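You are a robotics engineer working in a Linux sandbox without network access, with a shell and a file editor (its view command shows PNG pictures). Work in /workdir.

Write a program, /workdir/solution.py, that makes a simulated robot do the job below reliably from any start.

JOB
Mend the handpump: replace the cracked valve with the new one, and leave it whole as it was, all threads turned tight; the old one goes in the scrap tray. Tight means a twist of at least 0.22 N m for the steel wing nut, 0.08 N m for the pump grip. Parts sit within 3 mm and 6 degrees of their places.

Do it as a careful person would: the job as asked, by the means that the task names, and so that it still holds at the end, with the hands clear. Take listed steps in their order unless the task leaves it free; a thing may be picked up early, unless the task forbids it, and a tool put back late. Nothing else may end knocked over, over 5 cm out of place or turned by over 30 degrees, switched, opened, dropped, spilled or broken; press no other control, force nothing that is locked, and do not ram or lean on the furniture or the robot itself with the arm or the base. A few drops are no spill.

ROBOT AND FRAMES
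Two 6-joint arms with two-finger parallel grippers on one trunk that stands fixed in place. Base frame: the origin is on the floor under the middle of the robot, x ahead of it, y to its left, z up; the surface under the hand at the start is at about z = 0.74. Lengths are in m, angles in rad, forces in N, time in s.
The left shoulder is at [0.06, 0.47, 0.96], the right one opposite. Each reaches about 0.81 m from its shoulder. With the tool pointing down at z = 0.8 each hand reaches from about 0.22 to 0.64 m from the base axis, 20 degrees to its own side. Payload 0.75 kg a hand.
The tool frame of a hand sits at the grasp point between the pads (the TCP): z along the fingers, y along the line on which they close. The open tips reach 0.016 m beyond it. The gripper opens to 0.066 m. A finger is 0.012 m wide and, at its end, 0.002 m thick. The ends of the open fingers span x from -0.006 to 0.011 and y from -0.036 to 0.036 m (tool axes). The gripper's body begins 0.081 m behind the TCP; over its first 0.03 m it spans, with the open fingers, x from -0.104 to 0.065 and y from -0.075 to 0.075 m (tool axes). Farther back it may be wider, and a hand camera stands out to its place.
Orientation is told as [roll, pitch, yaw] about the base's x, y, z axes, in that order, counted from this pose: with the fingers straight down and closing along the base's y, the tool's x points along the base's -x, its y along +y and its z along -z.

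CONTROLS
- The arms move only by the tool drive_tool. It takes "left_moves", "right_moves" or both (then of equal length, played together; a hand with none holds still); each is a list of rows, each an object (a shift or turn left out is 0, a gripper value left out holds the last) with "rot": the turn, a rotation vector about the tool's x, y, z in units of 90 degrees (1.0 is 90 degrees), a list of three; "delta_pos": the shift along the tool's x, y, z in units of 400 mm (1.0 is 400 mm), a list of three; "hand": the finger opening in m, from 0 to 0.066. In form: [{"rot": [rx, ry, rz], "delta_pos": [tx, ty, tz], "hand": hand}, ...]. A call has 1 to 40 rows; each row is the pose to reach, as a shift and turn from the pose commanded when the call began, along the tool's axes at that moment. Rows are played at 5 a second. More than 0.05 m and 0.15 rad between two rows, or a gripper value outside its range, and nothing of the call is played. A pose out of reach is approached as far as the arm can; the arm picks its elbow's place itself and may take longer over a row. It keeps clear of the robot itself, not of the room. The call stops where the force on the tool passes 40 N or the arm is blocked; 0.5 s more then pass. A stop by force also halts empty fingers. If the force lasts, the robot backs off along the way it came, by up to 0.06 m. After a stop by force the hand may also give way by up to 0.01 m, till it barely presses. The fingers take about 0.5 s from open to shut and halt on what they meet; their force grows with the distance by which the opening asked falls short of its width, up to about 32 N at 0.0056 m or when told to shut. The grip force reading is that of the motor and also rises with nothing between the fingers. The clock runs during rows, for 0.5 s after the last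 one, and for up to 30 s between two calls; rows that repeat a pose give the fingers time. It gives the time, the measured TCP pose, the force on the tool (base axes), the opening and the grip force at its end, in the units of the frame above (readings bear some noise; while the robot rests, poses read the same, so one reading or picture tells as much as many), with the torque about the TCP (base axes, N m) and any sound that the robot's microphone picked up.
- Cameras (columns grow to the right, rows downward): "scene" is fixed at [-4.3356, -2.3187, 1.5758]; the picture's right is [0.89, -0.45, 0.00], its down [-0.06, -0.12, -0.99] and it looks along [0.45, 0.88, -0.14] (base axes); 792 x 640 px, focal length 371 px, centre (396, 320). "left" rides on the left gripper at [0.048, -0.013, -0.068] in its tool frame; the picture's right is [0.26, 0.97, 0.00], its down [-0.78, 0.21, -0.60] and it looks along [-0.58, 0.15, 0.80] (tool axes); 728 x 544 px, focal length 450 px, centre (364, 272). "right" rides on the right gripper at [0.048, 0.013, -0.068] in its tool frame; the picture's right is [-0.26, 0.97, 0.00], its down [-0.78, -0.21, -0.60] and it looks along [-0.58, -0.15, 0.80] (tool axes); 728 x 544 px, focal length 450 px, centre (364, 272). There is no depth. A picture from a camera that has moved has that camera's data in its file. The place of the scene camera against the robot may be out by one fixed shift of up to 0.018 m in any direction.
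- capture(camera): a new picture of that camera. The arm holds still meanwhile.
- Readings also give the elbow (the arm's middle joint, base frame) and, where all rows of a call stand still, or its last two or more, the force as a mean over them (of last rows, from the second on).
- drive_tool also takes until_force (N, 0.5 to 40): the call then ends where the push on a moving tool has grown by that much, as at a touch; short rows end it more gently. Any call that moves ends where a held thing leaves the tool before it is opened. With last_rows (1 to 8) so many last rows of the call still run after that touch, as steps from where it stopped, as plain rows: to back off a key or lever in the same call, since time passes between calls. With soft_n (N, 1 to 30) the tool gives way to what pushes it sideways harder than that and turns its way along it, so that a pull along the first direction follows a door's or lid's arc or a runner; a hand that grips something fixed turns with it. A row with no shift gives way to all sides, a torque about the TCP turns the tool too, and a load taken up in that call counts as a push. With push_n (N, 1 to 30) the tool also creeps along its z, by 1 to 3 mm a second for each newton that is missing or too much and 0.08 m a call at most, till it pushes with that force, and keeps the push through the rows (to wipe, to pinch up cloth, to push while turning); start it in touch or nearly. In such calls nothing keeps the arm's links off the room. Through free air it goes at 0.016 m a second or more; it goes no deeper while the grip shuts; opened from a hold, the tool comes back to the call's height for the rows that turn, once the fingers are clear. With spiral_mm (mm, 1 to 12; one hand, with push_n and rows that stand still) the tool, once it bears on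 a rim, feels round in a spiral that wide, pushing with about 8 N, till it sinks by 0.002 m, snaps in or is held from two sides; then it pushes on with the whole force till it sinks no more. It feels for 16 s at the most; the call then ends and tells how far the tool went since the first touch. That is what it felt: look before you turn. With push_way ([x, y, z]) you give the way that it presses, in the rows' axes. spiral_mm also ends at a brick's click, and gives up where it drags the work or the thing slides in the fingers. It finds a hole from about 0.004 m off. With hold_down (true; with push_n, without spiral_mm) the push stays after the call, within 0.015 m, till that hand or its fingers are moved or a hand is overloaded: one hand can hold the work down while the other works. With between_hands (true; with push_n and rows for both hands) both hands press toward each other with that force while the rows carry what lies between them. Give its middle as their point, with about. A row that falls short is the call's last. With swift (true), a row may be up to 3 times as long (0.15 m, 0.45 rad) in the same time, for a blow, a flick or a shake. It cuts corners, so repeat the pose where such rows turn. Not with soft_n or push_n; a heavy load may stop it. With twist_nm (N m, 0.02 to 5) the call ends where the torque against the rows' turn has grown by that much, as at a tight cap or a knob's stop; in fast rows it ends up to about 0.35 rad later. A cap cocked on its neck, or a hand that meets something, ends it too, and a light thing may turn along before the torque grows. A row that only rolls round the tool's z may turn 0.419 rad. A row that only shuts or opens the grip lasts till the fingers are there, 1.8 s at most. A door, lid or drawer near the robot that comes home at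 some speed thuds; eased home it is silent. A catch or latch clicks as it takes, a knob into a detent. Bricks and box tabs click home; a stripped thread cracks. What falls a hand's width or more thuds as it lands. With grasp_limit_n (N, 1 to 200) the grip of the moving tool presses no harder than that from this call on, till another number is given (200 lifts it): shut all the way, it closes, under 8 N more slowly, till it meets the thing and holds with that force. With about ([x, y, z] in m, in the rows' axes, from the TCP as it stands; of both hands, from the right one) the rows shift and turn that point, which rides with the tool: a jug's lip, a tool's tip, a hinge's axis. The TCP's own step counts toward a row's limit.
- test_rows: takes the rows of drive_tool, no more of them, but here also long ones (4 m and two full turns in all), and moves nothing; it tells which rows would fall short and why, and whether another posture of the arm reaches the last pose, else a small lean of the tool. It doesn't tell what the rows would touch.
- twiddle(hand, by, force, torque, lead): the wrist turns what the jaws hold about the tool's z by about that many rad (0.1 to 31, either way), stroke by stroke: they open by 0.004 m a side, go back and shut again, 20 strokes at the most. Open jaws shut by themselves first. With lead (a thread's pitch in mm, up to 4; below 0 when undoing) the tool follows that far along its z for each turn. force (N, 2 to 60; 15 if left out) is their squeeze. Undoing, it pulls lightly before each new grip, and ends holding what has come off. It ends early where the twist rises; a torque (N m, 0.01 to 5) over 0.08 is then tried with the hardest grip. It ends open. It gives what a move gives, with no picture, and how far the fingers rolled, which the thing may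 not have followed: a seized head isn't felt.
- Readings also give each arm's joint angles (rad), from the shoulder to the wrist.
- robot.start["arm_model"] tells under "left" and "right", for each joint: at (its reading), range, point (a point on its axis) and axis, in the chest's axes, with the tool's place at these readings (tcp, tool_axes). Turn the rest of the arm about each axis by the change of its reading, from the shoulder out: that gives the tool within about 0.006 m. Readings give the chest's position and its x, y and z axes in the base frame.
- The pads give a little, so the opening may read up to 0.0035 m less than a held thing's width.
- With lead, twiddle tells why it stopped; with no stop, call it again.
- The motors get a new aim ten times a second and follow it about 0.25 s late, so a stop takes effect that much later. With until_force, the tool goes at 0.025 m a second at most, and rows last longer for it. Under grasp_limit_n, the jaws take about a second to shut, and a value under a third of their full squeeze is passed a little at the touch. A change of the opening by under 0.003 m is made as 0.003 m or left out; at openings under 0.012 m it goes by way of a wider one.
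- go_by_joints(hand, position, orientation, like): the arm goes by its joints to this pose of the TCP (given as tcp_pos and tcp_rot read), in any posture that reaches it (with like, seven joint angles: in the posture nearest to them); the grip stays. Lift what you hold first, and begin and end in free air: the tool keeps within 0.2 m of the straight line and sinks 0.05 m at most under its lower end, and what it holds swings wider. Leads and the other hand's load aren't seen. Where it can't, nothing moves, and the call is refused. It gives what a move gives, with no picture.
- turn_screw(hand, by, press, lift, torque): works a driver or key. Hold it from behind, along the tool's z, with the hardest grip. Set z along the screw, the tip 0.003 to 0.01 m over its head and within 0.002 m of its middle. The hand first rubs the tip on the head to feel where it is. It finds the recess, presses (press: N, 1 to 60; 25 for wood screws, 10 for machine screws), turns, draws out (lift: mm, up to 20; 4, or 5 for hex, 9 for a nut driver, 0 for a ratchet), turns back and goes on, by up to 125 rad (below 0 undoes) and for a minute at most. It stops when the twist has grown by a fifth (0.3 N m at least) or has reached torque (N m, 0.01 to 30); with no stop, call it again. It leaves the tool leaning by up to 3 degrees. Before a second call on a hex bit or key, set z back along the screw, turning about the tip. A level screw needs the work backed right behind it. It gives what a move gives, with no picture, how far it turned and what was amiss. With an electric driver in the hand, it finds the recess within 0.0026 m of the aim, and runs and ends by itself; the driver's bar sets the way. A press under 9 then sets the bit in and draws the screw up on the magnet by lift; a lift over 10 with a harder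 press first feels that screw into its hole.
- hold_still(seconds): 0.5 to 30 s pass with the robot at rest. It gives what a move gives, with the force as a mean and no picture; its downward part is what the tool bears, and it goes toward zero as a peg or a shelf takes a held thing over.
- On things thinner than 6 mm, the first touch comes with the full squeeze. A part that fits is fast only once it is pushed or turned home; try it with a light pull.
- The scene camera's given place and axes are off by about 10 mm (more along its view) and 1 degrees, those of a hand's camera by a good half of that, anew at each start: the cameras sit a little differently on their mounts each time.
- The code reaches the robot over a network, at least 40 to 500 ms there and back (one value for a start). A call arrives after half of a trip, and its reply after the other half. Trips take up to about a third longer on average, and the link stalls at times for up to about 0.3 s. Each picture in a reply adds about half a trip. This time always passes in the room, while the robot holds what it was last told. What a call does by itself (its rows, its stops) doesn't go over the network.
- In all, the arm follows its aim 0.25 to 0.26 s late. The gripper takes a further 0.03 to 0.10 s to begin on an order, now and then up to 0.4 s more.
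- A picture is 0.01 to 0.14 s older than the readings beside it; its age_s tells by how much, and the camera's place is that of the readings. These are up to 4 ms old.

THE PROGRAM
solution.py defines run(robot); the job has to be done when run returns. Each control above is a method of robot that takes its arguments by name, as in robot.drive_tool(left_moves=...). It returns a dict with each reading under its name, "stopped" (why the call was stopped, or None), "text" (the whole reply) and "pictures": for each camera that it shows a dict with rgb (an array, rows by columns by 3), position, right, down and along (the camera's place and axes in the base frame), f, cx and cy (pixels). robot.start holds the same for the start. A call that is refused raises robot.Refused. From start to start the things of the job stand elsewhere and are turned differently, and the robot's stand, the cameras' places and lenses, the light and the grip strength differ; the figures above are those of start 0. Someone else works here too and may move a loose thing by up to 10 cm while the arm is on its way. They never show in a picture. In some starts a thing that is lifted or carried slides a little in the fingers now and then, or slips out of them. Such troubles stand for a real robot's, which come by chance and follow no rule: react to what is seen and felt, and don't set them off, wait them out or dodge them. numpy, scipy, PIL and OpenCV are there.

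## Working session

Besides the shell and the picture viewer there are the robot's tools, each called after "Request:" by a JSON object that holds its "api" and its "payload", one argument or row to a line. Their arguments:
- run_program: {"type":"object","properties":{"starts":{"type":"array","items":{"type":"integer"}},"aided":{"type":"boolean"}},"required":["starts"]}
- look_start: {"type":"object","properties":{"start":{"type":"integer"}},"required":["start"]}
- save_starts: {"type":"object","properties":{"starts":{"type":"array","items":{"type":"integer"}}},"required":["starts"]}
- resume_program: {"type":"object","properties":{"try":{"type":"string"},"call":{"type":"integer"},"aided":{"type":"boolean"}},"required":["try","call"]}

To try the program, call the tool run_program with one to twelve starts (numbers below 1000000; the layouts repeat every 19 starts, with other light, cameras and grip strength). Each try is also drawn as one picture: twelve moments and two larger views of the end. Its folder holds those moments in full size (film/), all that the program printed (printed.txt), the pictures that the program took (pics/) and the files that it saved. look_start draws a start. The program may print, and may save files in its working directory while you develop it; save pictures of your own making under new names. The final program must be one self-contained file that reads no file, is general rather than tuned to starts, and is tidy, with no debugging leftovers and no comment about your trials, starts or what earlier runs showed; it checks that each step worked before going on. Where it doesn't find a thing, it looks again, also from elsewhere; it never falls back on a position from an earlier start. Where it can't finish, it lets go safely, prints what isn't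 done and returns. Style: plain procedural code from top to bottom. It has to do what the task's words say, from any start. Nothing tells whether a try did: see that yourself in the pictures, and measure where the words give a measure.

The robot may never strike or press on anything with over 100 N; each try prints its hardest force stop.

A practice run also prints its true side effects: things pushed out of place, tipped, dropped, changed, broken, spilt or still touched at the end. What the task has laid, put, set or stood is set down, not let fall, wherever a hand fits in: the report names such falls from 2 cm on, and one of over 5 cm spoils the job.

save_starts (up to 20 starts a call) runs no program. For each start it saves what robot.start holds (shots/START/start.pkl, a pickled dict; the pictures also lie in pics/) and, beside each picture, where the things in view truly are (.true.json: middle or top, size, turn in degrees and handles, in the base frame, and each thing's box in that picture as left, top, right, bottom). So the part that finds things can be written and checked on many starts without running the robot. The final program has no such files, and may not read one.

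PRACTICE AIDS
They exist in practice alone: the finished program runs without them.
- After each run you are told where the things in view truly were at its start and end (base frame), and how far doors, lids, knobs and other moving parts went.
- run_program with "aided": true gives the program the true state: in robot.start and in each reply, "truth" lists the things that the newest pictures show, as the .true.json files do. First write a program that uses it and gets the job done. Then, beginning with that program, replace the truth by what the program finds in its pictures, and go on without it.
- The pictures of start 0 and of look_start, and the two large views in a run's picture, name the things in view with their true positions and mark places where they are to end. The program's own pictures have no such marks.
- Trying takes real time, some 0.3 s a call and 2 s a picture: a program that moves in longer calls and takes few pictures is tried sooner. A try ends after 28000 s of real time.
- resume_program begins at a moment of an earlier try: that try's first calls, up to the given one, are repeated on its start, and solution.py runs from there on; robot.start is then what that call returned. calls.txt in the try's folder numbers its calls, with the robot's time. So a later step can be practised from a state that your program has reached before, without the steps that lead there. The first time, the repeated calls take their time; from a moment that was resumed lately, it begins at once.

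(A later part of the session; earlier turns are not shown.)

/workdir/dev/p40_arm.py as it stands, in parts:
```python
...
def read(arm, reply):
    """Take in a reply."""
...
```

Request:
{"api": "run_program", "payload": {
  "starts": [0,1,2,3,4,5,6,8,12,16],
  "aided": true
}}

```text
start 0: the program ran to its end; ended at 531 s after 196 calls; force stops 0; side effects: none; picture: runs/026_start0/film.png
truly, at the start (base frame, m): new valve middle [0.357, -0.06, 0.751], turned -46.0 degrees; pump barrel middle [0.49, 0.1, 0.82], turned -90.0 degrees; pump cover middle [0.49, 0.1, 0.903], turned -90.0 degrees; steel wing nut middle [0.49, 0.04, 0.913], turned -90.0 degrees; scrap top [0.63, -0.2, 0.744], turned -90.0 degrees
truly, at the end (base frame, m): new valve middle [0.49, 0.1, 0.787], turned -37.0 degrees; valve cage middle [0.214, 0.074, 0.754], turned -98.0 degrees; steel wing nut middle [0.302, 0.199, 0.751], turned -51.0 degrees; steel wing nut middle [0.302, 0.267, 0.751], turned -171.0 degrees
the cage is not where it was
put back the cage   take(arm, name, leans)
    ~~~~^^^^^^^^^^^^^^^^^^
  File "solution.py", line 1338, in take
    go(arm, way[1][1])
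    ~~^^^^^^^^^^^^^^^^
  File "solution.py", line 909, in go
    raise Trouble(f"the {arm['side']} arm was stopped on its way")
<run_path>.Trouble: the left arm was stopped on its way

real 860 cpu 93

start 1: the program ran to its end; ended at 1171 s after 442 calls; force stops 0; side effects: none; picture: runs/026_start1/film.png
truly, at the start (base frame, m): new valve middle [0.37, 0.133, 0.751], turned -93.0 degrees; pump barrel middle [0.49, 0.1, 0.82], turned -90.0 degrees; pump plunger middle [0.49, 0.1, 0.875], turned -90.0 degrees; spout head middle [0.467, 0.1, 0.875], turned -90.0 degrees; pump cover middle [0.49, 0.1, 0.903], turned -90.0 degrees; steel wing nut middle [0.49, 0.16, 0.913], turned -90.0 degrees; steel wing nut middle [0.49, 0.04, 0.913], turned -90.0 degrees; pump grip middle [0.49, 0.1, 0.948], turned -90.0 degrees; scrap top [0.507, -0.151, 0.744], turned 131.0 degrees; scrap tray middle [0.507, -0.151, 0.755], turned 131.0 degrees
truly, at the end (base frame, m): pump barrel middle [0.49, 0.1, 0.82], turned -91.0 degrees; spout head middle [0.467, 0.1, 0.875], turned -90.0 degrees; pump cover middle [0.49, 0.1, 0.903], turned -90.0 degrees; steel wing nut middle [0.49, 0.16, 0.913], turned -98.0 degrees; steel wing nut middle [0.49, 0.04, 0.913], turned 117.0 degrees; pump grip middle [0.49, 0.101, 0.948], turned -91.0 degrees; cracked valve middle [0.503, -0.147, 0.755], turned 57.0 degrees; scrap tray middle [0.507, -0.151, 0.755], turned 131.0 degrees; leaflet middle [0.777, 0.453, 0.873], turned -76.0 degrees
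the old valve is not seen in the tray
real 1944 cpu 169

start 2: the program ran to its end; ended at 628 s after 214 calls; force stops 0; side effects: none; picture: runs/026_start2/film.png
truly, at the start (base frame, m): new valve middle [0.299, 0.103, 0.751], turned 49.0 degrees; pump barrel middle [0.49, 0.2, 0.82], turned -90.0 degrees; spout head middle [0.467, 0.2, 0.875], turned -90.0 degrees; pump cover middle [0.49, 0.2, 0.903], turned -90.0 degrees; steel wing nut middle [0.49, 0.26, 0.913], turned -90.0 degrees; pump grip middle [0.49, 0.2, 0.948], turned -90.0 degrees; scrap top [0.505, -0.087, 0.744], turned 25.0 degrees; scrap tray middle [0.505, -0.087, 0.755], turned 25.0 degrees
truly, at the end (base frame, m): pump barrel middle [0.49, 0.2, 0.82], turned -87.0 degrees; pump plunger middle [0.433, 0.564, 0.813], turned 8.0 degrees; spout head middle [0.434, 0.54, 0.794], turned -158.0 degrees; pump cover middle [0.46, 0.567, 0.778], turned -179.0 degrees; scrap top [0.505, -0.087, 0.744], turned 25.0 degrees; scrap tray middle [0.505, -0.087, 0.755], turned 25.0 degrees
the cage is not where it was
take out the cage ke_out
    for _ in attempts(arm, name):
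             ~~~~~~~~^^^^^^^^^^^
  File "solution.py", line 1837, in attempts
    find(arm, name)
    ~~~~^^^^^^^^^^^
  File "solution.py", line 1247, in find
    raise Trouble(f"the {name} is not to be found")
<run_path>.Trouble: the cage is not to be found

real 983 cpu 144

start 3: the program ran to its end; ended at 798 s after 299 calls; force stops 0; side effects: lp barrel is still touched; picture: runs/026_start3/film.png
truly, at the start (base frame, m): new valve middle [0.365, 0.164, 0.751], turned -94.0 degrees; pump barrel middle [0.49, 0.15, 0.82], turned -90.0 degrees; spout head middle [0.467, 0.15, 0.875], turned -90.0 degrees; pump cover middle [0.49, 0.15, 0.903], turned -90.0 degrees; steel wing nut middle [0.49, 0.21, 0.913], turned -90.0 degrees; pump grip middle [0.49, 0.15, 0.948], turned -90.0 degrees; scrap top [0.63, -0.15, 0.744], turned -90.0 degrees
truly, at the end (base frame, m): new valve middle [0.491, 0.149, 0.787], turned -106.0 degrees; valve cage middle [0.49, 0.151, 0.794], turned -90.0 degrees; pump barrel middle [0.487, 0.161, 0.914], turned -159.0 degrees; pump plunger middle [0.561, 0.111, 0.827], turned 157.0 degrees; spout head middle [0.544, 0.079, 0.809], turned 166.0 degrees; pump cover middle [0.571, 0.107, 0.784], turned -173.0 degrees; pump grip middle [0.578, 0.104, 0.756], turned 157.0 degrees; scrap top [0.63, -0.15, 0.744], turned -90.0 degrees; scrap tray middle [0.63, -0.15, 0.755], turned -90.0 degrees; leaflet middle [0.794, 0.358, 0.873], turned -78.0 degrees
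the fingers missed the old valve
put back barrel, head and cover          ~~~~^^^
  File "solution.py", line 1945, in close_pump
    put_back_stack(arm)
    ~~~~~~~~~~~~~~^^^^^
  File "solution.py", line 1815, in put_back_stack
    raise Trouble("the pump's upper part does not go down the rods")
<run_path>.Trouble: the pump's upper part does not go down the rods

real 1325 cpu 134

start 4: the program ran to its end; ended at 1205 s after 492 calls; force stops 0; side effects: none; picture: runs/026_start4/film.png
truly, at the start (base frame, m): new valve middle [0.296, 0.049, 0.751], turned 68.0 degrees; pump barrel middle [0.49, 0.3, 0.82], turned -90.0 degrees; spout head middle [0.467, 0.3, 0.875], turned -90.0 degrees; pump cover middle [0.49, 0.3, 0.903], turned -90.0 degrees; steel wing nut middle [0.49, 0.36, 0.913], turned -90.0 degrees; steel wing nut middle [0.49, 0.24, 0.913], turned -90.0 degrees; pump grip middle [0.49, 0.3, 0.948], turned -90.0 degrees
truly, at the end (base frame, m): pump barrel middle [0.49, 0.3, 0.82], turned -91.0 degrees; pump plunger middle [0.49, 0.3, 0.875], turned -90.0 degrees; spout head middle [0.467, 0.3, 0.875], turned -91.0 degrees; pump cover middle [0.49, 0.299, 0.903], turned -91.0 degrees; steel wing nut middle [0.49, 0.36, 0.913], turned 159.0 degrees; steel wing nut middle [0.49, 0.24, 0.913], turned -154.0 degrees; pump grip middle [0.49, 0.3, 0.948], turned -90.0 degrees; scrap tray middle [0.534, 0.034, 0.755], turned 171.0 degrees; crusher crank middle [0.539, -0.512, 0.773], turned -2.0 degrees
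the old valve is not where it was
the old valve is not where it was
the old valve is not where it was
the old valve is not where it was
the fingers missed the old valve
real 2068 cpu 206

start 5: the program ran to its end; ended at 1336 s after 382 calls; force stops 0; side effects: none; picture: runs/026_start5/film.png
truly, at the start (base frame, m): new valve middle [0.609, 0.187, 0.751], turned -113.0 degrees; pump barrel middle [0.49, 0.2, 0.82], turned -90.0 degrees; spout head middle [0.467, 0.2, 0.875], turned -90.0 degrees; pump cover middle [0.49, 0.2, 0.903], turned -90.0 degrees; steel wing nut middle [0.49, 0.26, 0.913], turned -90.0 degrees; steel wing nut middle [0.49, 0.14, 0.913], turned -90.0 degrees; pump grip middle [0.49, 0.2, 0.948], turned -90.0 degrees; scrap top [0.435, -0.056, 0.744], turned -123.0 degrees
truly, at the end (base frame, m): pump barrel middle [0.49, 0.2, 0.82], turned -90.0 degrees; spout head middle [0.467, 0.2, 0.875], turned -90.0 degrees; pump cover middle [0.49, 0.201, 0.903], turned -90.0 degrees; steel wing nut middle [0.417, 0.17, 0.752], turned -145.0 degrees; pump grip middle [0.49, 0.201, 0.948], turned -91.0 degrees; cracked valve middle [0.436, -0.058, 0.755], turned -161.0 degrees; scrap top [0.435, -0.056, 0.744], turned -123.0 degrees; scrap tray middle [0.435, -0.056, 0.755], turned -123.0 degrees
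the fingers missed the old valve
the right nut does not sit as it should
screw on the right wing nut n
    for _ in attempts(arm, name):
             ~~~~~~~~^^^^^^^^^^^
  File "solution.py", line 1837, in attempts
    find(arm, name)
    ~~~~^^^^^^^^^^^
  File "solution.py", line 1247, in find
    raise Trouble(f"the {name} is not to be found")
<run_path>.Trouble: the right nut is not to be found

real 2135 cpu 509

start 6: the program ran to its end; ended at 1258 s after 449 calls; force stops 0; side effects: none; picture: runs/026_start6/film.png
truly, at the start (base frame, m): new valve middle [0.567, -0.004, 0.751], turned -68.0 degrees; pump barrel middle [0.49, 0.15, 0.82], turned -90.0 degrees; spout head middle [0.467, 0.15, 0.875], turned -90.0 degrees; pump cover middle [0.49, 0.15, 0.903], turned -90.0 degrees; steel wing nut middle [0.49, 0.21, 0.913], turned -90.0 degrees; steel wing nut middle [0.49, 0.09, 0.913], turned -90.0 degrees; pump grip middle [0.49, 0.15, 0.948], turned -90.0 degrees; scrap top [0.63, -0.15, 0.744], turned -90.0 degrees
truly, at the end (base frame, m): pump barrel middle [0.49, 0.149, 0.82], turned -90.0 degrees; pump plunger middle [0.49, 0.149, 0.875], turned -91.0 degrees; spout head middle [0.467, 0.15, 0.875], turned -90.0 degrees; pump cover middle [0.491, 0.149, 0.903], turned -90.0 degrees; steel wing nut middle [0.49, 0.21, 0.913], turned 147.0 degrees; pump grip middle [0.49, 0.149, 0.948], turned -91.0 degrees; leaflet middle [0.854, 0.417, 0.873], turned -98.0 degrees; scrap tray middle [0.63, -0.15, 0.755], turned -90.0 degrees
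the fingers missed the new valve
real 2094 cpu 177

start 8: the program ran to its end; ended at 1153 s after 453 calls; force stops 0; side effects: none; picture: runs/026_start8/film.png
truly, at the start (base frame, m): new valve middle [0.347, 0.163, 0.751], turned -174.0 degrees; pump barrel middle [0.49, 0.15, 0.82], turned -90.0 degrees; spout head middle [0.467, 0.15, 0.875], turned -90.0 degrees; pump cover middle [0.49, 0.15, 0.903], turned -90.0 degrees; steel wing nut middle [0.49, 0.09, 0.913], turned -90.0 degrees; scrap top [0.56, -0.052, 0.744], turned 28.0 degrees; scrap tray middle [0.56, -0.052, 0.755], turned 28.0 degrees
truly, at the end (base frame, m): pump barrel middle [0.49, 0.151, 0.82], turned -91.0 degrees; pump plunger middle [0.49, 0.151, 0.875], turned -90.0 degrees; spout head middle [0.468, 0.15, 0.875], turned -90.0 degrees; pump cover middle [0.491, 0.151, 0.903], turned -90.0 degrees; steel wing nut middle [0.49, 0.21, 0.913], turned -30.0 degrees; pump grip middle [0.49, 0.151, 0.948], turned -90.0 degrees; cracked valve middle [0.558, -0.055, 0.755], turned 106.0 degrees; scrap tray middle [0.56, -0.052, 0.755], turned 28.0 degrees; leaflet middle [0.809, 0.417, 0.873], turned -104.0 degrees
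the fingers missed the old valve
the old valve is not where it was
real 1936 cpu 205

start 12: the program ran to its end; ended at 1229 s after 516 calls; force stops 0; side effects: none; picture: runs/026_start12/film.png
truly, at the start (base frame, m): new valve middle [0.41, -0.133, 0.751], turned 112.0 degrees; pump barrel middle [0.49, 0.1, 0.82], turned -90.0 degrees; pump plunger middle [0.49, 0.1, 0.875], turned -90.0 degrees; spout head middle [0.467, 0.1, 0.875], turned -90.0 degrees; pump cover middle [0.49, 0.1, 0.903], turned -90.0 degrees; steel wing nut middle [0.49, 0.16, 0.913], turned -90.0 degrees; steel wing nut middle [0.49, 0.04, 0.913], turned -90.0 degrees; pump grip middle [0.49, 0.1, 0.948], turned -90.0 degrees; scrap top [0.63, -0.2, 0.744], turned -90.0 degrees
truly, at the end (base frame, m): pump barrel middle [0.49, 0.1, 0.82], turned -91.0 degrees; pump plunger middle [0.49, 0.1, 0.875], turned -90.0 degrees; spout head middle [0.467, 0.1, 0.875], turned -90.0 degrees; pump cover middle [0.491, 0.1, 0.903], turned -90.0 degrees; steel wing nut middle [0.49, 0.16, 0.913], turned -43.0 degrees; steel wing nut middle [0.49, 0.04, 0.913], turned -27.0 degrees; pump grip middle [0.49, 0.1, 0.948], turned -90.0 degrees; cracked valve middle [0.63, -0.2, 0.755], turned -127.0 degrees; scrap top [0.63, -0.2, 0.744], turned -90.0 degrees; leaflet middle [0.772, 0.326, 0.873], turned -71.0 degrees; scrap tray middle [0.63, -0.2, 0.755], turned -90.0 degrees
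the old valve is not where it was
real 2042 cpu 182

start 16: the program ran to its end; ended at 1336 s after 490 calls; force stops 0; side effects: none; picture: runs/026_start16/film.png
truly, at the start (base frame, m): new valve middle [0.395, -0.109, 0.751], turned -18.0 degrees; pump barrel middle [0.49, 0.1, 0.82], turned -90.0 degrees; pump plunger middle [0.49, 0.1, 0.875], turned -90.0 degrees; spout head middle [0.467, 0.1, 0.875], turned -90.0 degrees; pump cover middle [0.49, 0.1, 0.903], turned -90.0 degrees; steel wing nut middle [0.49, 0.16, 0.913], turned -90.0 degrees; pump grip middle [0.49, 0.1, 0.948], turned -90.0 degrees; scrap top [0.544, -0.11, 0.744], turned -127.0 degrees
truly, at the end (base frame, m): pump barrel middle [0.491, 0.1, 0.82], turned -93.0 degrees; pump plunger middle [0.491, 0.1, 0.875], turned -90.0 degrees; spout head middle [0.467, 0.1, 0.875], turned -91.0 degrees; pump cover middle [0.491, 0.1, 0.903], turned -90.0 degrees; steel wing nut middle [0.49, 0.16, 0.913], turned -63.0 degrees; pump grip middle [0.491, 0.1, 0.948], turned -90.0 degrees; scrap tray middle [0.544, -0.11, 0.755], turned -127.0 degrees; leaflet middle [0.792, 0.344, 0.873], turned -92.0 degrees
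the fingers missed the old valve
the old valve is not where it was
the right hand has lost what it held
the right nut is not where it was
real 2234 cpu 261
```

```bash
cd /workdir/runs; for s in 1 4; do echo "=========== $s"; awk '/checkpoint 11 /{f=1} f' 026_start$s/log.txt | grep 'TWIST\|stroke\|checkpoint\|refit\|crack\|sound\|heard' | grep -v TRUTH | awk '{ if ($1=="TWIST") {printf "%s%s/%s/%s ", (p!="TWIST"?"\nTW "$2" ":""), $4,$5,$6} else printf "\n%s", substr($0,1,150); p=$1}'; done
```

```text
=========== 1

===== checkpoint 11 t=929.1
refit right nut 0.92 190 0.01 [  0.28 -59.91 161.07] yaw 104.1 moved [ 0.28  0.09 -0.41] [ 0.21  0.1  -0.14]
stroke right nut -97.0 height 0.0 twist 0.06960302648605973 True
stroke right nut -97.0 height 0.0 twist 0.06634954138819918 True
stroke right nut -97.0 height 0.0 twist 0.12185679535123047 True
stroke right nut -97.0 height 0.0 twist 0.1074196896615502 True
stroke right nut -47.0 height 0.0 twist 0.05097381406269232 False
TW right -62.89/-61.98/0.23 
refit right nut 0.92 126 0.02 [  0.61 -59.99 161.84] yaw 27.6 moved [ 0.61  0.01 -0.16] [ 0.05  0.09 -0.21]
refit left nut 0.95 167 0.05 [  1.15  60.48 161.9 ] yaw -166.9 moved [1.15 0.48 0.03] [ 0.01  0.36 -0.33]
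stroke left nut -97.0 height 0.0 twist 0.20048865304732363 True
stroke left nut -36.0 height 0.0 twist 0.049782796224853945 False
TW left -46.8/-45.89/0.32 
refit left nut 0.95 176 0.02 [  0.81  59.89 161.66] yaw 61.1 moved [ 0.81 -0.11 -0.34] [-0.04  0.09  1.98]
===== checkpoint 15 t=1034.6
refit right nut 0.85 134 0.02 [  0.68 -60.02 161.7 ] yaw 27.1 moved [ 0.68 -0.02 -0.14] [ 0.    0.31 -0.47]
stroke right nut -0.0 height 0.0 twist 0.07870194021787566 False
TW right -64.17/-63.27/0.329 
refit right nut 0.89 119 0.01 [  0.44 -60.1  161.83] yaw 27.7 moved [ 0.44 -0.1  -0.17] [ 0.11 -0.    1.42]
refit left nut 0.89 147 0.01 [  0.85  60.21 161.72] yaw 60.2 moved [0.85 0.21 0.06] [-0.27  0.26 -0.86]
stroke left nut -3.0 height 0.0 twist 0.00039320214115605163 False
TW left -49.33/-49.11/0.121 -51.05/-50.42/0.231 -52.76/-51.8/0.319 
refit left nut 0.93 179 0.02 [  0.69  59.82 161.71] yaw 54.7 moved [ 0.69 -0.18 -0.29] [-0.05  0.07  1.53]
===== checkpoint 28 t=1072.0
refit right nut 0.86 140 0.02 [  0.75 -59.99 161.89] yaw 26.7 moved [0.75 0.01 0.06] [-0.    0.35 -0.97]
stroke right nut -0.0 height 0.0 twist 0.06397737056180858 False
TW right -63.32/-62.63/0.304 -65.04/-63.59/0.514 
refit right nut 0.9 132 0.01 [  1.16 -59.82 162.05] yaw 27.2 moved [1.16 0.18 0.05] [ 0.13 -0.08  2.5 ]
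refit left nut 0.88 152 0.0 [  0.89  60.18 161.57] yaw 54.1 moved [ 0.89  0.18 -0.14] [-0.29  0.39 -0.6 ]
stroke left nut -2.0 height 0.0 twist 0.00996648397173956 False
TW left -54.59/-54.09/0.14 -56.31/-55.5/0.28 -58.02/-57.09/0.31 -59.74/-58.9/0.37 -61.46/-60.4/0.37 -63.18/-62.09/0.29 -64.9/-63.56/0.36 -66.62/-65.49/0.4 -68.34/-66.98/0.41 -70.06/-69.28/0.42 -71.78/-70.59/0.46 
refit left nut 0.95 177 0.0 [  0.58  59.74 161.33] yaw 37.0 moved [ 0.58 -0.26 -0.67] [-0.15  0.27  2.61]
===== checkpoint 45 t=1121.4
stroke left nut -1.0 height 0.0 twist 0.03031025941151894 False
TW left 109.01/109.53/0.07 107.29/108.31/0.301 105.58/106.9/0.471 103.86/104.83/0.48 102.14/103.49/0.479 100.42/101.53/0.499 98.7/100.2/0.489 96.98/98.3/0.51 95.26/96.79/0.5 93.54/94.77/0.54 91.82/93.06/0.549 90.11/91.41/0.62 88.39/89.74/0.58 86.67/88.14/0.649 84.95/86.47/0.61 83.23/85.05/0.649 81.51/83.04/0.66 79.79/81.53/0.72 78.07/79.44/0.761 76.35/77.95/0.71 74.64/76.23/0.78 72.92/74.34/0.6 71.2/73.14/0.768 69.48/71.43/0.82 67.76/69.73/0.84 66.04/68.19/0.909 64.32/66.56/0.91 62.6/64.91/0.94 60.88/62.89/0.95 59.17/61.63/1.08 57.45/60.41/1.479 55.73/60.12/2.068 54.01/59.43/2.789 
refit left nut 0.93 144 0.01 [  0.23  60.14 161.38] yaw -7.4 moved [ 0.23  0.14 -0.62] [-0.02  0.23  8.19]=========== 4

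===== checkpoint 11 t=901.7
refit right nut 0.87 153 0.0 [ -0.27 -59.6  161.52] yaw -47.7 moved [-0.27  0.4  -0.24] [-0.03  0.06  0.29]
stroke right nut -97.0 height 0.0 twist 0.08497717917633814 True
stroke right nut -97.0 height 0.0 twist 0.11728789173625191 True
stroke right nut -98.0 height 0.0 twist 0.08710360408436328 True
stroke right nut -67.0 height 0.0 twist 0.05336821143045743 False
TW right 15.07/15.73/0.19 
refit right nut 0.9 170 0.02 [  0.15 -59.2  161.4 ] yaw -47.2 moved [ 0.15  0.8  -0.6 ] [0.15 0.32 1.02]
refit left nut 0.86 154 0.05 [  0.82  60.58 162.48] yaw -174.8 moved [0.82 0.58 0.43] [-0.05  0.2  -0.98]
stroke left nut -97.0 height 0.13930765887872476 twist 0.16856465833238332 True
stroke left nut -54.0 height 0.0 twist 0.023834703610219228 False
TW left -97.19/-95.99/0.214 
refit left nut 0.83 149 0.0 [ -0.02  60.39 161.75] yaw 36.2 moved [-0.02  0.39 -0.25] [-0.05  0.03  2.16]
===== checkpoint 15 t=998.5
refit right nut 0.9 166 0.01 [  0.9  -59.58 160.8 ] yaw -46.3 moved [ 0.9   0.42 -0.6 ] [0.09 0.47 0.93]
stroke right nut -2.0 height 0.0 twist 0.012030329951308356 False
TW right 13.51/13.72/0.061 11.79/12.4/0.046 10.07/10.88/0.089 8.35/8.83/0.105 6.63/6.99/0.044 4.91/5.39/0.079 3.19/3.81/0.068 1.47/2.03/0.021 -0.24/0.24/0.063 -1.96/-1.18/0.104 -3.68/-2.79/0.288 
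refit right nut 0.93 160 0.02 [  0.82 -59.41 160.99] yaw -63.9 moved [ 0.82  0.59 -1.01] [0.25 0.33 2.84]
refit left nut 0.85 167 0.02 [  0.56  60.74 162.  ] yaw 35.8 moved [0.56 0.74 0.26] [-0.07  0.29 -0.41]
stroke left nut -3.0 height 0.0 twist 0.017656442308341926 False
TW left 80.69/81.12/0.085 78.97/79.91/0.204 77.25/77.99/0.274 75.53/76.38/0.324 
refit left nut 0.91 165 0.0 [  0.14  60.7  162.08] yaw 29.7 moved [0.14 0.7  0.08] [-0.35  0.33  3.32]
===== checkpoint 28 t=1053.0
refit right nut 0.93 189 0.01 [  0.8  -59.55 160.99] yaw -63.7 moved [ 0.8   0.45 -0.01] [0.3  0.35 0.21]
stroke right nut -3.0 height 0.0 twist 0.209873848481411 False
TW right -4.82/-3.42/0.565 
refit right nut 0.96 175 0.01 [  0.8  -59.48 161.06] yaw -64.5 moved [ 0.8   0.52 -0.94] [0.17 0.24 2.88]
refit left nut 0.89 168 0.02 [  0.54  60.69 161.99] yaw 29.4 moved [ 0.54  0.69 -0.08] [ 0.01  0.21 -0.27]
stroke left nut -3.0 height 0.0 twist 0.032866016346635496 False
TW left 74.69/75.42/0.142 72.97/73.69/0.294 71.25/71.94/0.279 69.53/70.2/0.305 67.81/68.57/0.348 66.09/66.93/0.326 64.37/65.21/0.327 62.65/63.5/0.327 60.94/61.92/0.32 59.22/60.28/0.326 57.5/58.49/0.342 55.78/56.82/0.355 54.06/55.17/0.388 52.34/53.4/0.381 50.62/51.67/0.355 48.9/49.92/0.349 47.18/48.11/0.396 45.47/46.56/0.35 44.63/44.62/0.154 42.91/43.81/0.302 41.19/42.28/0.384 39.47/40.72/0.344 37.75/38.81/0.394 36.03/37.18/0.366 34.32/35.12/0.394 32.6/33.59/0.404 30.88/32.07/0.393 29.16/29.92/0.446 27.44/28.42/0.424 25.72/26.88/0.39 24.0/24.85/0.407 22.28/23.28/0.39 20.56/21.75/0.462 
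refit left nut 0.9 168 0.01 [  0.12  60.47 162.29] yaw -24.6 moved [0.12 0.47 0.29] [0.06 0.22 3.73]
===== checkpoint 45 t=1128.6
stroke left nut -2.0 height 0.2764827915152826 twist 0.06718465793631138 False
TW left 21.22/21.91/0.234 19.5/20.7/0.387 17.78/18.78/0.435 16.06/17.32/0.467 14.34/15.56/0.485 12.62/14.21/0.461 10.9/12.33/0.435 9.18/10.5/0.405 7.47/8.6/0.476 5.75/7.18/0.491 4.03/5.22/0.438 2.31/3.32/0.485 0.59/2.19/0.48 -1.13/0.16/0.511 -2.85/-1.76/0.473 -4.57/-3.5/0.476 -6.29/-5.24/0.528 -8.0/-6.68/0.505 -9.72/-8.69/0.534 -11.44/-10.04/0.551 -13.16/-11.9/0.523 -14.88/-13.68/0.548 -16.6/-15.5/0.529 -18.32/-17.29/0.553 -20.04/-18.79/0.544 -21.76/-20.69/0.544 -23.47/-22.17/0.569 -25.19/-24.13/0.527 -26.91/-25.58/0.568 -28.63/-27.59/0.549 -30.35/-29.19/0.586 -32.07/-30.98/0.539 -33.79/-32.66/0.616 -35.51/-34.44/0.599 -37.22/-35.71/0.651 -38.94/-37.68/0.638 -40.66/-39.48/0.623 -42.38/-40.89/0.681 -44.1/-42.66/0.621 -45.82/-44.5/0.646 -47.54/-45.78/0.654 -49.26/-48.21/0.658 -50.98/-49.59/0.707 -52.69/-50.9/0.707 -54.41/-52.58/0.73 -56.13/-54.7/0.696 -57.85/-56.19/0.689 -59.57/-58.1/0.704 -61.29/-59.67/0.686 -63.01/-61.43/0.778 -64.73/-63.1/0.705 -66.45/-64.5/0.778 -68.16/-66.26/0.734 -69.88/-67.48/1.07 -71.6/-68.39/1.501 -73.32/-69.41/1.842 -75.04/-71.97/1.591 -76.76/-72.3/2.034 -78.48/-73.28/2.695 
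refit left nut 0.58 116 0.03 [ -0.23  60.34 161.68] yaw -124.8 moved [-0.23  0.34 -0.6 ] [-0.05 -0.06 -1.45]
refit left nut 0.57 114 0.03 [ -0.22  60.35 161.69] yaw -125.2 moved [-0.22  0.35 -0.59] [-0.02 -0.08 -1.89]
refit left nut 0.94 207 0.03 [ -0.46  60.62 162.32] yaw 69.1 moved [ 0.54 -0.38 -0.68] [-0.06  0.21 -2.95]
```

```bash
cd /workdir/runs; for s in 6 8 12 16; do echo "=========== $s"; awk '/checkpoint 11 /{f=1} f' 026_start$s/log.txt | grep 'TWIST\|stroke\|checkpoint\|crack\|sound\|heard' | grep -v TRUTH | awk '{ if ($1=="TWIST") {if (p!="TWIST") {a0=$5; printf "\nTW %s @%d: ", $2, $5}; printf "%d:%.2f ", a0-$5,$6} else if ($1=="stroke") printf "\n%s %s %s tw %.2f %s", $1,$2,$4,$8,$9; else printf "\n%s", substr($0,1,150); p=$1}'; done; grep -il "crack\b\|cracks\|thud\|click" 026*/log.txt; grep -h -o "\['.*\]$" 026*/log.txt | sed 's/[0-9.]\+/N/g' | sort | uniq -c | sort -rn | head -20
```

```text
=========== 6

===== checkpoint 11 t=1012.4
stroke right -97.0 tw 0.05 True
stroke right -97.0 tw 0.09 True
stroke right -40.0 tw 0.00 False
TW right @37: 0:0.06 1:0.18 
stroke left -97.0 tw 0.19 True
stroke left -39.0 tw 0.05 False
TW left @28: 0:0.17 
===== checkpoint 15 t=1096.2
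stroke right -2.0 tw 0.04 False
TW right @35: 0:0.26 1:0.51 
stroke left -2.0 tw 0.07 False
TW left @25: 0:0.20 2:0.20 3:0.24 5:0.18 6:0.19 8:0.20 10:0.22 12:0.21 13:0.21 15:0.23 17:0.25 18:0.23 20:0.27 22:0.22 24:0.25 25:0.32 
===== checkpoint 28 t=1154.9
stroke right -2.0 tw 0.07 False
TW right @34: 0:0.31 1:0.58 
stroke left -3.0 tw 0.04 False
TW left @-2: 0:0.15 1:0.28 3:0.28 5:0.29 6:0.30 8:0.28 10:0.27 11:0.30 13:0.27 15:0.34 16:0.31 18:0.31 20:0.37 21:0.30 23:0.41 25:0.35 26:0.34 28:0.30 30:0.41 32:0.38 33:0.36 35:0.33 37:0.39 38:0.43 40:0.39 42:0.43 43:0.45 
===== checkpoint 45 t=1230.2
stroke left -3.0 tw 0.03 False
TW left @-46: 0:0.21 1:0.42 3:0.43 4:0.45 6:0.44 8:0.49 9:0.48 11:0.53 12:0.90 13:1.41 13:1.96 14:2.61 =========== 8

===== checkpoint 11 t=920.2
stroke right -97.0 tw 0.07 True
stroke right -97.0 tw 0.07 True
stroke right -97.0 tw 0.17 True
stroke right -4.0 tw 0.05 False
TW right @47: 0:0.18 
stroke left -97.0 tw 0.22 True
stroke left -153.0 tw 0.00 False
stroke left -48.0 tw 0.01 False
TW left @47: 0:0.12 1:0.18 
===== checkpoint 15 t=1004.2
stroke right -2.0 tw 0.11 False
TW right @46: 0:0.32 
stroke left -3.0 tw 0.05 False
TW left @42: 0:0.18 2:0.20 3:0.16 5:0.20 6:0.21 8:0.18 10:0.21 11:0.21 13:0.25 15:0.22 17:0.22 18:0.23 20:0.23 21:0.24 23:0.25 25:0.27 27:0.26 28:0.26 30:0.25 32:0.27 34:0.31 
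===== checkpoint 28 t=1061.0
stroke right -2.0 tw 0.10 False
TW right @46: 0:0.35 1:0.72 
stroke left -3.0 tw 0.01 False
TW left @6: 0:0.12 1:0.30 3:0.31 4:0.29 6:0.29 8:0.29 9:0.33 11:0.29 13:0.31 15:0.34 17:0.33 18:0.32 20:0.37 22:0.32 23:0.36 25:0.39 27:0.32 28:0.35 30:0.42 32:0.37 33:0.43 35:0.41 37:0.44 39:0.41 40:0.44 42:0.43 44:0.43 45:0.43 47:0.48 
===== checkpoint 45 t=1128.5
stroke left -2.0 tw 0.02 False
TW left @-41: 0:0.23 1:0.38 2:0.43 4:0.45 5:0.47 7:0.48 9:0.51 10:0.76 12:0.97 13:1.32 14:1.68 15:2.00 16:2.41 =========== 12

===== checkpoint 11 t=892.5
stroke right -97.0 tw 0.05 True
stroke right -97.0 tw 0.08 True
stroke right -97.0 tw 0.04 True
stroke right -63.0 tw 0.02 False
TW right @-33: 0:0.19 
stroke left -97.0 tw 0.18 True
stroke left -147.0 tw 0.04 False
stroke left -97.0 tw 0.20 True
stroke left -156.0 tw 0.02 False
stroke left -25.0 tw 0.01 False
TW left @31: 0:0.06 1:0.07 3:0.18 
===== checkpoint 15 t=1002.4
stroke right -6.0 tw 0.00 False
TW right @-33: 0:0.12 1:0.39 
stroke left -66.0 tw 0.07 False
TW left @-34: 0:0.25 1:0.28 
===== checkpoint 28 t=1047.1
stroke right -5.0 tw 0.00 False
TW right @-32: 0:0.25 0:0.54 
stroke left -2.0 tw 0.01 False
TW left @-37: 0:0.05 1:0.15 2:0.26 4:0.28 5:0.26 8:0.28 10:0.30 11:0.23 13:0.29 14:0.29 17:0.28 18:0.28 19:0.30 21:0.31 23:0.33 25:0.29 27:0.35 28:0.40 30:0.27 32:0.33 33:0.28 35:0.37 37:0.37 39:0.34 40:0.38 42:0.33 44:0.33 45:0.29 47:0.29 49:0.33 51:0.37 52:0.33 54:0.40 56:0.41 57:0.34 59:0.42 61:0.38 62:0.41 64:0.38 66:0.39 68:0.38 69:0.41 71:0.42 73:0.42 74:0.40 76:0.39 78:0.44 80:0.44 81:0.46 
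===== checkpoint 45 t=1136.0
stroke left -3.0 tw 0.07 False
TW left @60: 0:0.17 1:0.42 3:0.50 4:0.45 6:0.44 8:0.46 9:0.47 11:0.49 13:0.45 15:0.48 16:0.49 18:0.46 20:0.50 22:0.47 23:0.53 25:0.53 27:0.50 28:0.49 30:0.48 31:0.54 33:0.53 35:0.55 37:0.56 38:0.57 40:0.57 42:0.60 44:0.55 45:0.53 47:0.58 49:0.59 50:0.61 52:0.60 54:0.60 56:0.62 57:0.62 59:0.59 61:0.62 62:0.65 64:0.61 66:0.64 67:0.63 69:0.67 71:0.67 72:0.69 74:0.69 76:0.71 78:0.70 79:0.70 81:0.71 83:0.74 84:0.75 86:0.74 88:0.70 90:0.74 91:0.75 93:0.77 95:0.78 97:0.77 98:0.77 100:0.79 102:0.85 104:0.80 105:0.83 107:0.84 108:0.82 110:0.87 112:0.89 114:0.88 115:0.96 117:0.88 119:0.88 120:0.92 122:1.06 123:1.44 124:1.96 125:2.21 =========== 16

===== checkpoint 11 t=1095.0
stroke right -97.0 tw 0.14 True
stroke right -97.0 tw 0.11 True
stroke right -69.0 tw 0.01 False
TW right @-96: 0:0.20 
stroke left -97.0 tw 0.20 True
stroke left -32.0 tw 0.02 False
TW left @0: 0:0.14 1:0.24 
===== checkpoint 15 t=1180.0
stroke right -5.0 tw 0.04 False
TW right @82: 0:0.22 1:0.40 
stroke left -10.0 tw 0.05 False
TW left @-9: 0:0.26 2:0.24 3:0.23 5:0.23 7:0.27 9:0.27 10:0.26 12:0.25 14:0.22 15:0.24 17:0.25 19:0.30 
===== checkpoint 28 t=1236.2
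stroke right -2.0 tw 0.00 False
TW right @84: 0:0.21 1:0.38 2:0.57 
stroke left -4.0 tw 0.00 False
TW left @-31: 0:0.13 1:0.28 3:0.30 5:0.30 6:0.31 8:0.28 10:0.31 12:0.27 13:0.29 15:0.31 17:0.35 18:0.34 20:0.35 22:0.42 23:0.34 25:0.40 27:0.35 28:0.43 30:0.45 32:0.45 34:0.43 35:0.46 
===== checkpoint 45 t=1307.0
stroke left -2.0 tw 0.04 False
TW left @-67: 0:0.25 1:0.48 3:0.47 4:0.51 6:0.54 8:0.53 10:0.52 11:0.58 13:0.69 14:1.06 15:1.39 16:1.72 17:2.14 18:2.08 20:2.39      42 ['stopped in row N (left hand): the torque grew by the amount asked; the commanded pose is now the measured one']
     26 ['stopped in row N (left hand): the held thing left the tool; the commanded pose is now the measured one']
      1 ['stopped in row N (right hand): the held thing left the tool; the commanded pose is now the measured one']
```

```bash
cd /workdir/runs; for s in 1 4 6 8 12 16; do echo "=========== $s"; python - <<EOF
import re
L=open('026_start$s/log.txt').read().split('\n')
out={'left':[], 'right':[]}
for l in L:
    m=re.match(r'refit (left|right) nut (\S+) (\d+) \S+ \[(.*?)\] yaw (\S+)',l)
    if m and float(m[2])>.68:
        p=[float(x) for x in m[4].split()]
        if p[2]>150 and abs(p[0])<3: out[m[1]].append('%.1f@%d'%(p[2]-162,float(m[5])))
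    m=re.match(r'stroke (left|right) nut (\S+) height \S+ twist (\S+)',l)
    if m:
        o=out[m[1]]
        if o and isinstance(o[-1],list): o[-1][0]+=float(m[2]); o[-1][1].append(round(float(m[3]),2))
        else: o.append([float(m[2]),[round(float(m[3]),2)]])
for k in out: print(k,' '.join(str(x) if isinstance(x,str) else '(%d %s)'%(x[0],' '.join('%d'%(100*t) for t in x[1])) for x in out[k]))
EOF
done; grep TRUTH 026_start12/log.txt | tail -12
```

```text
=========== 1
left -0.6@0 (2486 7 6 8 6 7 8 9 9 7 10 8 5 3 4) 7.0@-33 (60 2) 7.2@28 7.4@49 7.4@49 (-1620 9 8 8 9 8 11 7 9 8 8) 1.7@-132 (-394 8 5 9) -0.1@-166 -0.1@-166 (-133 20 5) -0.3@61 -0.3@60 (-3 0) -0.3@54 -0.4@54 (-2 1) -0.7@37 (-1 3) -0.6@-7
right 0.1@0 (2285 5 7 4 7 8 11 8 9 4 8 11 6 6) 5.0@71 (862 8 10 9 7 7) 7.3@-146 (59 4) 7.1@-78 26.1@-97 23.8@-90 7.1@-91 6.9@-90 (-1621 6 5 5 8 6 1 7 10 5 6) 1.5@89 (-342 9 4) -0.5@104 -0.9@104 (-435 7 7 12 11 5) -0.2@27 -0.3@27 (0 8) -0.2@27 -0.1@26 (0 6) 0.1@27
=========== 4
left -0.6@0 (2497 10 8 9 10 7 7 9 9 7 5 8 8 4 5) 7.1@-20 7.0@-20 23.8@-109 6.9@-110 6.9@-109 (-1621 10 9 11 7 12 11 6 11 6 13) 1.1@68 (-241 10 7) 0.1@-173 0.5@-174 (-151 17 2) -0.2@36 0.0@35 (-3 2) 0.1@29 -0.0@29 (-3 3) 0.3@-24 (-2 7) 0.3@69
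right -0.7@0 (2504 6 8 10 9 8 5 4 12 9 6 9 9 4 5) 6.4@-8 (474 8 3 5) 6.6@111 (419 3 4 7) 6.3@172 (503 8 4 5) 6.2@-41 (134 4) 6.4@99 23.3@61 23.0@60 6.9@56 6.9@57 (-1441 7 7 10 10 6 9 6 12 9) 1.9@57 (-464 8 6 10) -0.2@-47 -0.5@-47 (-359 8 12 9 5) -0.6@-47 -1.2@-46 (-2 1) -1.0@-63 -1.0@-63 (-3 21) -0.9@-64
=========== 6
left -0.4@0 (2423 9 4 5 6 5 7 5 10 11 8 7 4 7 4) 7.0@-92 6.8@-92 21.8@-119 7.0@-119 7.0@-120 (-1622 7 7 8 12 9 10 9 6 4 7) 1.4@57 (-312 9 6 7) 0.2@98 0.3@98 (-136 19 5) 0.2@-38 -0.3@-38 (-2 7) -0.4@-65 -0.3@-65 (-3 4) -0.3@-110 (-3 3) -0.4@-123
right -0.6@0 (2473 7 11 5 8 4 5 11 10 8 3 5 11 7 6) 6.7@-43 (45 4) 7.2@1 23.2@40 7.4@38 7.4@38 (-1621 12 5 5 2 6 5 11 2 6 3) 1.6@-144 (-378 8 3 4) 0.0@-166 -0.1@-166 (-234 5 9 0) -0.4@-41 -0.3@-41 (-2 4) -0.2@-43 -0.4@-43 (-2 7) -0.1@-43
=========== 8
left -0.3@0 (2412 8 5 5 8 7 8 8 6 5 8 7 8 5 2) 7.0@-105 (120 4) 7.1@20 25.7@60 6.7@61 6.5@60 (-1441 5 7 8 8 6 10 7 7 5) 2.0@59 (-501 6 4 9 8) -0.0@-84 -0.1@-84 (-298 22 0 1) 0.4@-25 -0.2@-25 (-3 5) -0.1@-61 -0.4@-60 (-3 1) -0.2@-109 (-2 2) 0.2@-120
right -0.3@0 (2404 8 8 6 3 7 7 6 9 4 7 7 9 0 4) 7.1@-113 (120 2) 6.2@17 6.9@18 23.9@49 6.8@49 6.6@49 (-1442 7 5 7 6 7 6 10 4 8) 2.0@50 (-499 4 7 4 7) -0.4@-98 -0.7@-98 (-295 7 7 17 5) -0.6@-33 -1.4@-33 (-2 11) -0.7@-34 -1.3@-34 (-2 10) -0.8@-35
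=========== 12
left -0.2@0 (2384 3 8 6 7 5 7 8 7 6 8 5 2 2 1) 6.5@-136 (432 6 3 0) 7.2@-62 (90 4) 6.2@46 6.4@45 23.0@50 6.9@48 6.2@48 (-1441 9 6 7 9 6 5 6 7 8) 1.3@47 (-287 9 9) 0.3@118 0.1@119 (-522 18 4 20 2 1) -0.2@-44 -0.5@-43 (-66 7) -0.6@-110 -0.6@-110 (-2 1) -0.7@167 (-3 7) -0.8@47
right -0.5@0 (2446 7 9 8 10 10 8 9 7 3 0 8 8 1 4) 6.9@-70 (165 6) 7.0@95 23.0@21 7.3@19 7.3@19 (-1620 5 11 5 11 9 6 6 6 8) 1.4@-161 (-324 8 7) -0.1@-127 -0.2@-127 (-354 5 8 4 2) -0.5@-116 -0.8@-115 (-6 0) -0.6@-116 -0.7@-116 (-5 0) -0.5@-117
=========== 16
left -0.3@0 (2409 5 7 5 8 6 7 9 10 8 8 5 8 4 5) 7.1@-105 (120 1) 7.1@20 23.6@51 24.3@51 6.8@50 6.7@49 (-1441 5 6 7 7 5 6 8 7 6) 2.2@49 (-536 7 8 4 9) 0.4@-125 0.2@-125 (-129 20 2) -0.7@103 -0.4@103 (-10 5) -0.3@76 -0.8@77 (-4 0) 0.0@39 (-2 4) -0.1@27
right -0.1@0 (2354 7 7 7 6 13 5 10 8 11 11 9 6 7 5) 7.3@-160 (75 4) 7.3@-82 7.0@-109 7.2@-109 (-1621 0 2 2 3 9 5 8 2 4 11) 1.5@65 (-336 6 9 8) 0.4@79 0.5@79 (-263 14 11 1) -0.2@179 -0.4@179 (-5 4) -0.2@178 -0.2@179 (-2 0) -0.2@178
      TRUTH scrap tray [0.63, -0.2, 0.755] yaw -90.0 tilt 0 [0.74, 0.77]
      TRUTH new valve [0.49, 0.099, 0.787] yaw 174.0 tilt 0 [0.775, 0.798]
      TRUTH valve cage [0.489, 0.1, 0.794] yaw -89.0 tilt 0 [0.78, 0.809]
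      TRUTH pump barrel [0.49, 0.1, 0.82] yaw -91.0 tilt 0 [0.775, 0.865]
      TRUTH pump plunger [0.49, 0.1, 0.875] yaw -90.0 tilt 0 [0.809, 0.942]
      TRUTH spout head [0.467, 0.1, 0.875] yaw -90.0 tilt 0 [0.858, 0.893]
      TRUTH pump cover [0.491, 0.1, 0.903] yaw -90.0 tilt 0 [0.893, 0.914]
      TRUTH steel wing nut [0.49, 0.16, 0.913] yaw -43.0 tilt 0 [0.902, 0.924]
      TRUTH steel wing nut [0.49, 0.04, 0.913] yaw -27.0 tilt 0 [0.902, 0.923]
      TRUTH pump grip [0.49, 0.1, 0.948] yaw -90.0 tilt 0 [0.932, 0.965]
      TRUTH leaflet [0.772, 0.326, 0.873] yaw -71.0 tilt 0 [0.74, 1.005]
      TRUTH scrap tray [0.63, -0.2, 0.755] yaw -90.0 tilt 0 [0.74, 0.77]
```

```bash
cd /workdir/runs; awk '/##### lift off/{f=1} /##### take out the cage/{f=0} f' 026_start2/log.txt | grep -v TRUTH | cut -c1-260; echo; awk '/##### lift off/{f=1} /##### take out the cage/{f=0} f' 026_start8/log.txt | grep -v TRUTH | cut -c1-260
```

```text
##### lift off barrel, head and cover
   leg [-0.02  0.12  0.14] 0.0
   leg [-0.19  0.09  0.08] 0.0
   leg [-0.19  0.03  0.07] 0.0
   . l t=363.9 n=29 p=[-21.4  122.55 110.58] gap=66.0 F=[-2.8 -0.8  2. ] T=[-0.03  0.04 -0.07] lag=[-0.36 -0.67 -0.54  0.29  0.26  0.05]  
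   . l t=366.0 n=7 p=[-10.28  54.49  97.35] gap=66.0 F=[-2.4  0.5  1.3] T=[-0.06 -0.03 -0.08] lag=[ 0.39 -0.69 -0.86  0.08 -0.05  1.09]  
   . l t=369.1 n=12 p=[ 0.21  3.72 96.86] gap=66.0 F=[-2.   1.5  1.2] T=[-0.04 -0.06 -0.07] lag=[ 0.29 -0.76 -0.59  0.14 -0.01  0.65]  
   . l t=370.4 n=2 p=[ 0.17  3.35 96.92] gap=56.7 F=[-4.9  4.7  3.1] T=[ 0.1  -0.05  0.04] lag=[ 0.24 -0.77 -0.55  0.15  0.    0.55]  
   . l t=373.9 n=14 p=[ -0.25   2.32 158.47] gap=63.3 F=[ 3.7  0.2 -9.6] T=[-0.09 -0.07 -0.05] lag=[ 0.14 -2.86 -0.47  0.64  0.93  0.34]  
   . l t=377.1 n=13 p=[ -2.16   1.58 248.48] gap=63.3 F=[  0.3   0.2 -10.1] T=[-0.06 -0.06  0.03] lag=[ 0.02 -2.94 -1.64  0.8   0.57  0.87]  
   . l t=385.9 n=40 p=[ -1.16 210.58 247.37] gap=63.3 F=[-3.3 -1.1 -5.4] T=[0.02 0.02 0.14] lag=[-0.31 -0.84 -1.54  0.87  1.06  0.22]  
   . l t=388.1 n=8 p=[ -1.58 232.61 248.51] gap=63.3 F=[-3.5 -2.  -5.5] T=[ 0.03 -0.09  0.09] lag=[-0.35 -0.75 -1.51  0.9   0.84  0.42]  
   . l t=392.7 n=19 p=[ -2.44 232.83  75.04] gap=63.3 F=[-2.9 -0.5 -4.5] T=[-0.02  0.05 -0.1 ] lag=[-0.32 -0.56 -1.28  1.22  0.9  -0.33]  
   . l t=394.1 n=4 p=[ -1.97 232.85  66.03] gap=63.3 F=[-2.1 -1.  -4.9] T=[-0.03  0.04 -0.02] lag=[-0.33 -0.9  -0.92  1.24  0.72 -0.35]  
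   . l t=395.6 n=4 p=[ -3.01 232.95  57.66] gap=63.3 F=[-2.1 -0.8 -2.4] T=[-0.07 -0.02 -0.03] lag=[-0.28 -0.73 -0.9   0.37  0.87  0.28]  
   . l t=396.8 n=2 p=[ -2.89 233.67  57.  ] gap=66.0 F=[-1.5 -0.4 -2.2] T=[ 0.03  0.03 -0.02] lag=[-0.19 -0.82 -0.84  0.4   0.91  0.35]  
   . l t=399.0 n=8 p=[-13.94 280.95  54.83] gap=66.0 F=[-2.9 -2.  -2.7] T=[ 0.14 -0.04  0.06] lag=[-0.42 -0.83 -0.91  0.47  1.01  0.46]  
   . l t=400.9 n=6 p=[-26.32 348.28  68.36] gap=66.0 F=[-1.9 -2.1 -3.7] T=[ 0.09 -0.09  0.04] lag=[-0.48 -0.65 -1.47  0.46  1.15  0.77]  
===== checkpoint 4 t=400.9

##### lift off barrel, head and cover
   leg [-0.19  0.17  0.11] 0.0
   leg [-0.19  0.17  0.07] 0.0
   . l t=353.4 n=35 p=[-23.06 122.82 112.89] gap=66.1 F=[-2.8  0.   2. ] T=[0.03 0.04 0.02] lag=[-0.29 -0.25 -0.79  0.65  0.31 -0.53]  
   . l t=355.4 n=7 p=[-11.57  54.01 100.08] gap=66.1 F=[-2.6  0.8  0.8] T=[-0.06 -0.07 -0.07] lag=[ 0.24 -0.01 -1.28  0.28  0.28  0.51]  
   . l t=358.5 n=12 p=[ 0.35  4.77 95.42] gap=66.1 F=[-2.9  1.5  1.8] T=[-0.06 -0.03 -0.01] lag=[ 0.31 -0.32 -0.99  0.34  0.18  0.11]  
   . l t=359.7 n=2 p=[-0.46  3.93 95.52] gap=56.8 F=[-4.   3.7  2.5] T=[ 0.1  -0.05  0.1 ] lag=[ 0.2  -0.32 -0.98  0.42  0.13  0.12]  
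   . l t=363.2 n=14 p=[ -2.15   3.09 158.31] gap=56.8 F=[  4.8  -1.5 -10.9] T=[-0.07 -0.03  0.  ] lag=[ 0.29 -3.1  -0.43  1.03  0.24  0.31]  
   . l t=366.5 n=13 p=[ -2.89   3.76 247.52] gap=56.8 F=[  0.    0.  -10.8] T=[-0.03 -0.03 -0.02] lag=[ 0.24 -3.04 -1.71  1.08  0.34  0.53]  
   . l t=375.2 n=40 p=[ -2.77 210.97 246.29] gap=56.8 F=[-4.2 -1.1 -7.1] T=[0.01 0.01 0.11] lag=[-0.38 -0.75 -1.52  1.21  0.94  0.03]  
   . l t=377.4 n=8 p=[ -3.02 234.33 246.85] gap=56.8 F=[-4.6 -2.2 -6.7] T=[0.   0.02 0.08] lag=[-0.21 -0.77 -1.51  1.17  0.64  0.  ]  
   . l t=381.8 n=19 p=[ -3.21 235.25  73.71] gap=56.8 F=[-2.8 -0.9 -5.4] T=[-0.03  0.01 -0.05] lag=[-0.05 -0.7  -1.19  1.3   0.65 -0.1 ]  
   . l t=383.2 n=4 p=[ -3.68 234.43  65.85] gap=56.8 F=[-4.1  0.2 -4.8] T=[ 0.01  0.03 -0.1 ] lag=[ 0.44 -0.69 -1.15  1.42  0.6  -0.39]  
   . l t=384.9 n=4 p=[ -3.63 234.22  61.25] gap=56.8 F=[-2.5  0.6  1.3] T=[-0.06  0.07  0.1 ] lag=[ 0.25 -0.17 -0.87  0.25  0.48  0.17]  
   . l t=386.5 n=2 p=[ -3.61 234.24  61.37] gap=66.1 F=[-0.4 -0.6 -0.3] T=[ 0.06 -0.03  0.07] lag=[ 0.26 -0.25 -0.73  0.35  0.31  0.1 ]  
   . l t=388.7 n=8 p=[-12.51 282.69  64.59] gap=66.1 F=[-2.9 -1.6  1.1] T=[ 0.05 -0.04  0.06] lag=[-0.4  -0.34 -0.68  0.16  0.26  0.19]  
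   . l t=390.5 n=6 p=[-25.17 352.28  76.94] gap=66.1 F=[-2.7 -1.7  0.9] T=[ 0.04 -0.05  0.04] lag=[-0.23 -0.37 -1.    0.24  0.38  0.34]  
===== checkpoint 4 t=390.5
```

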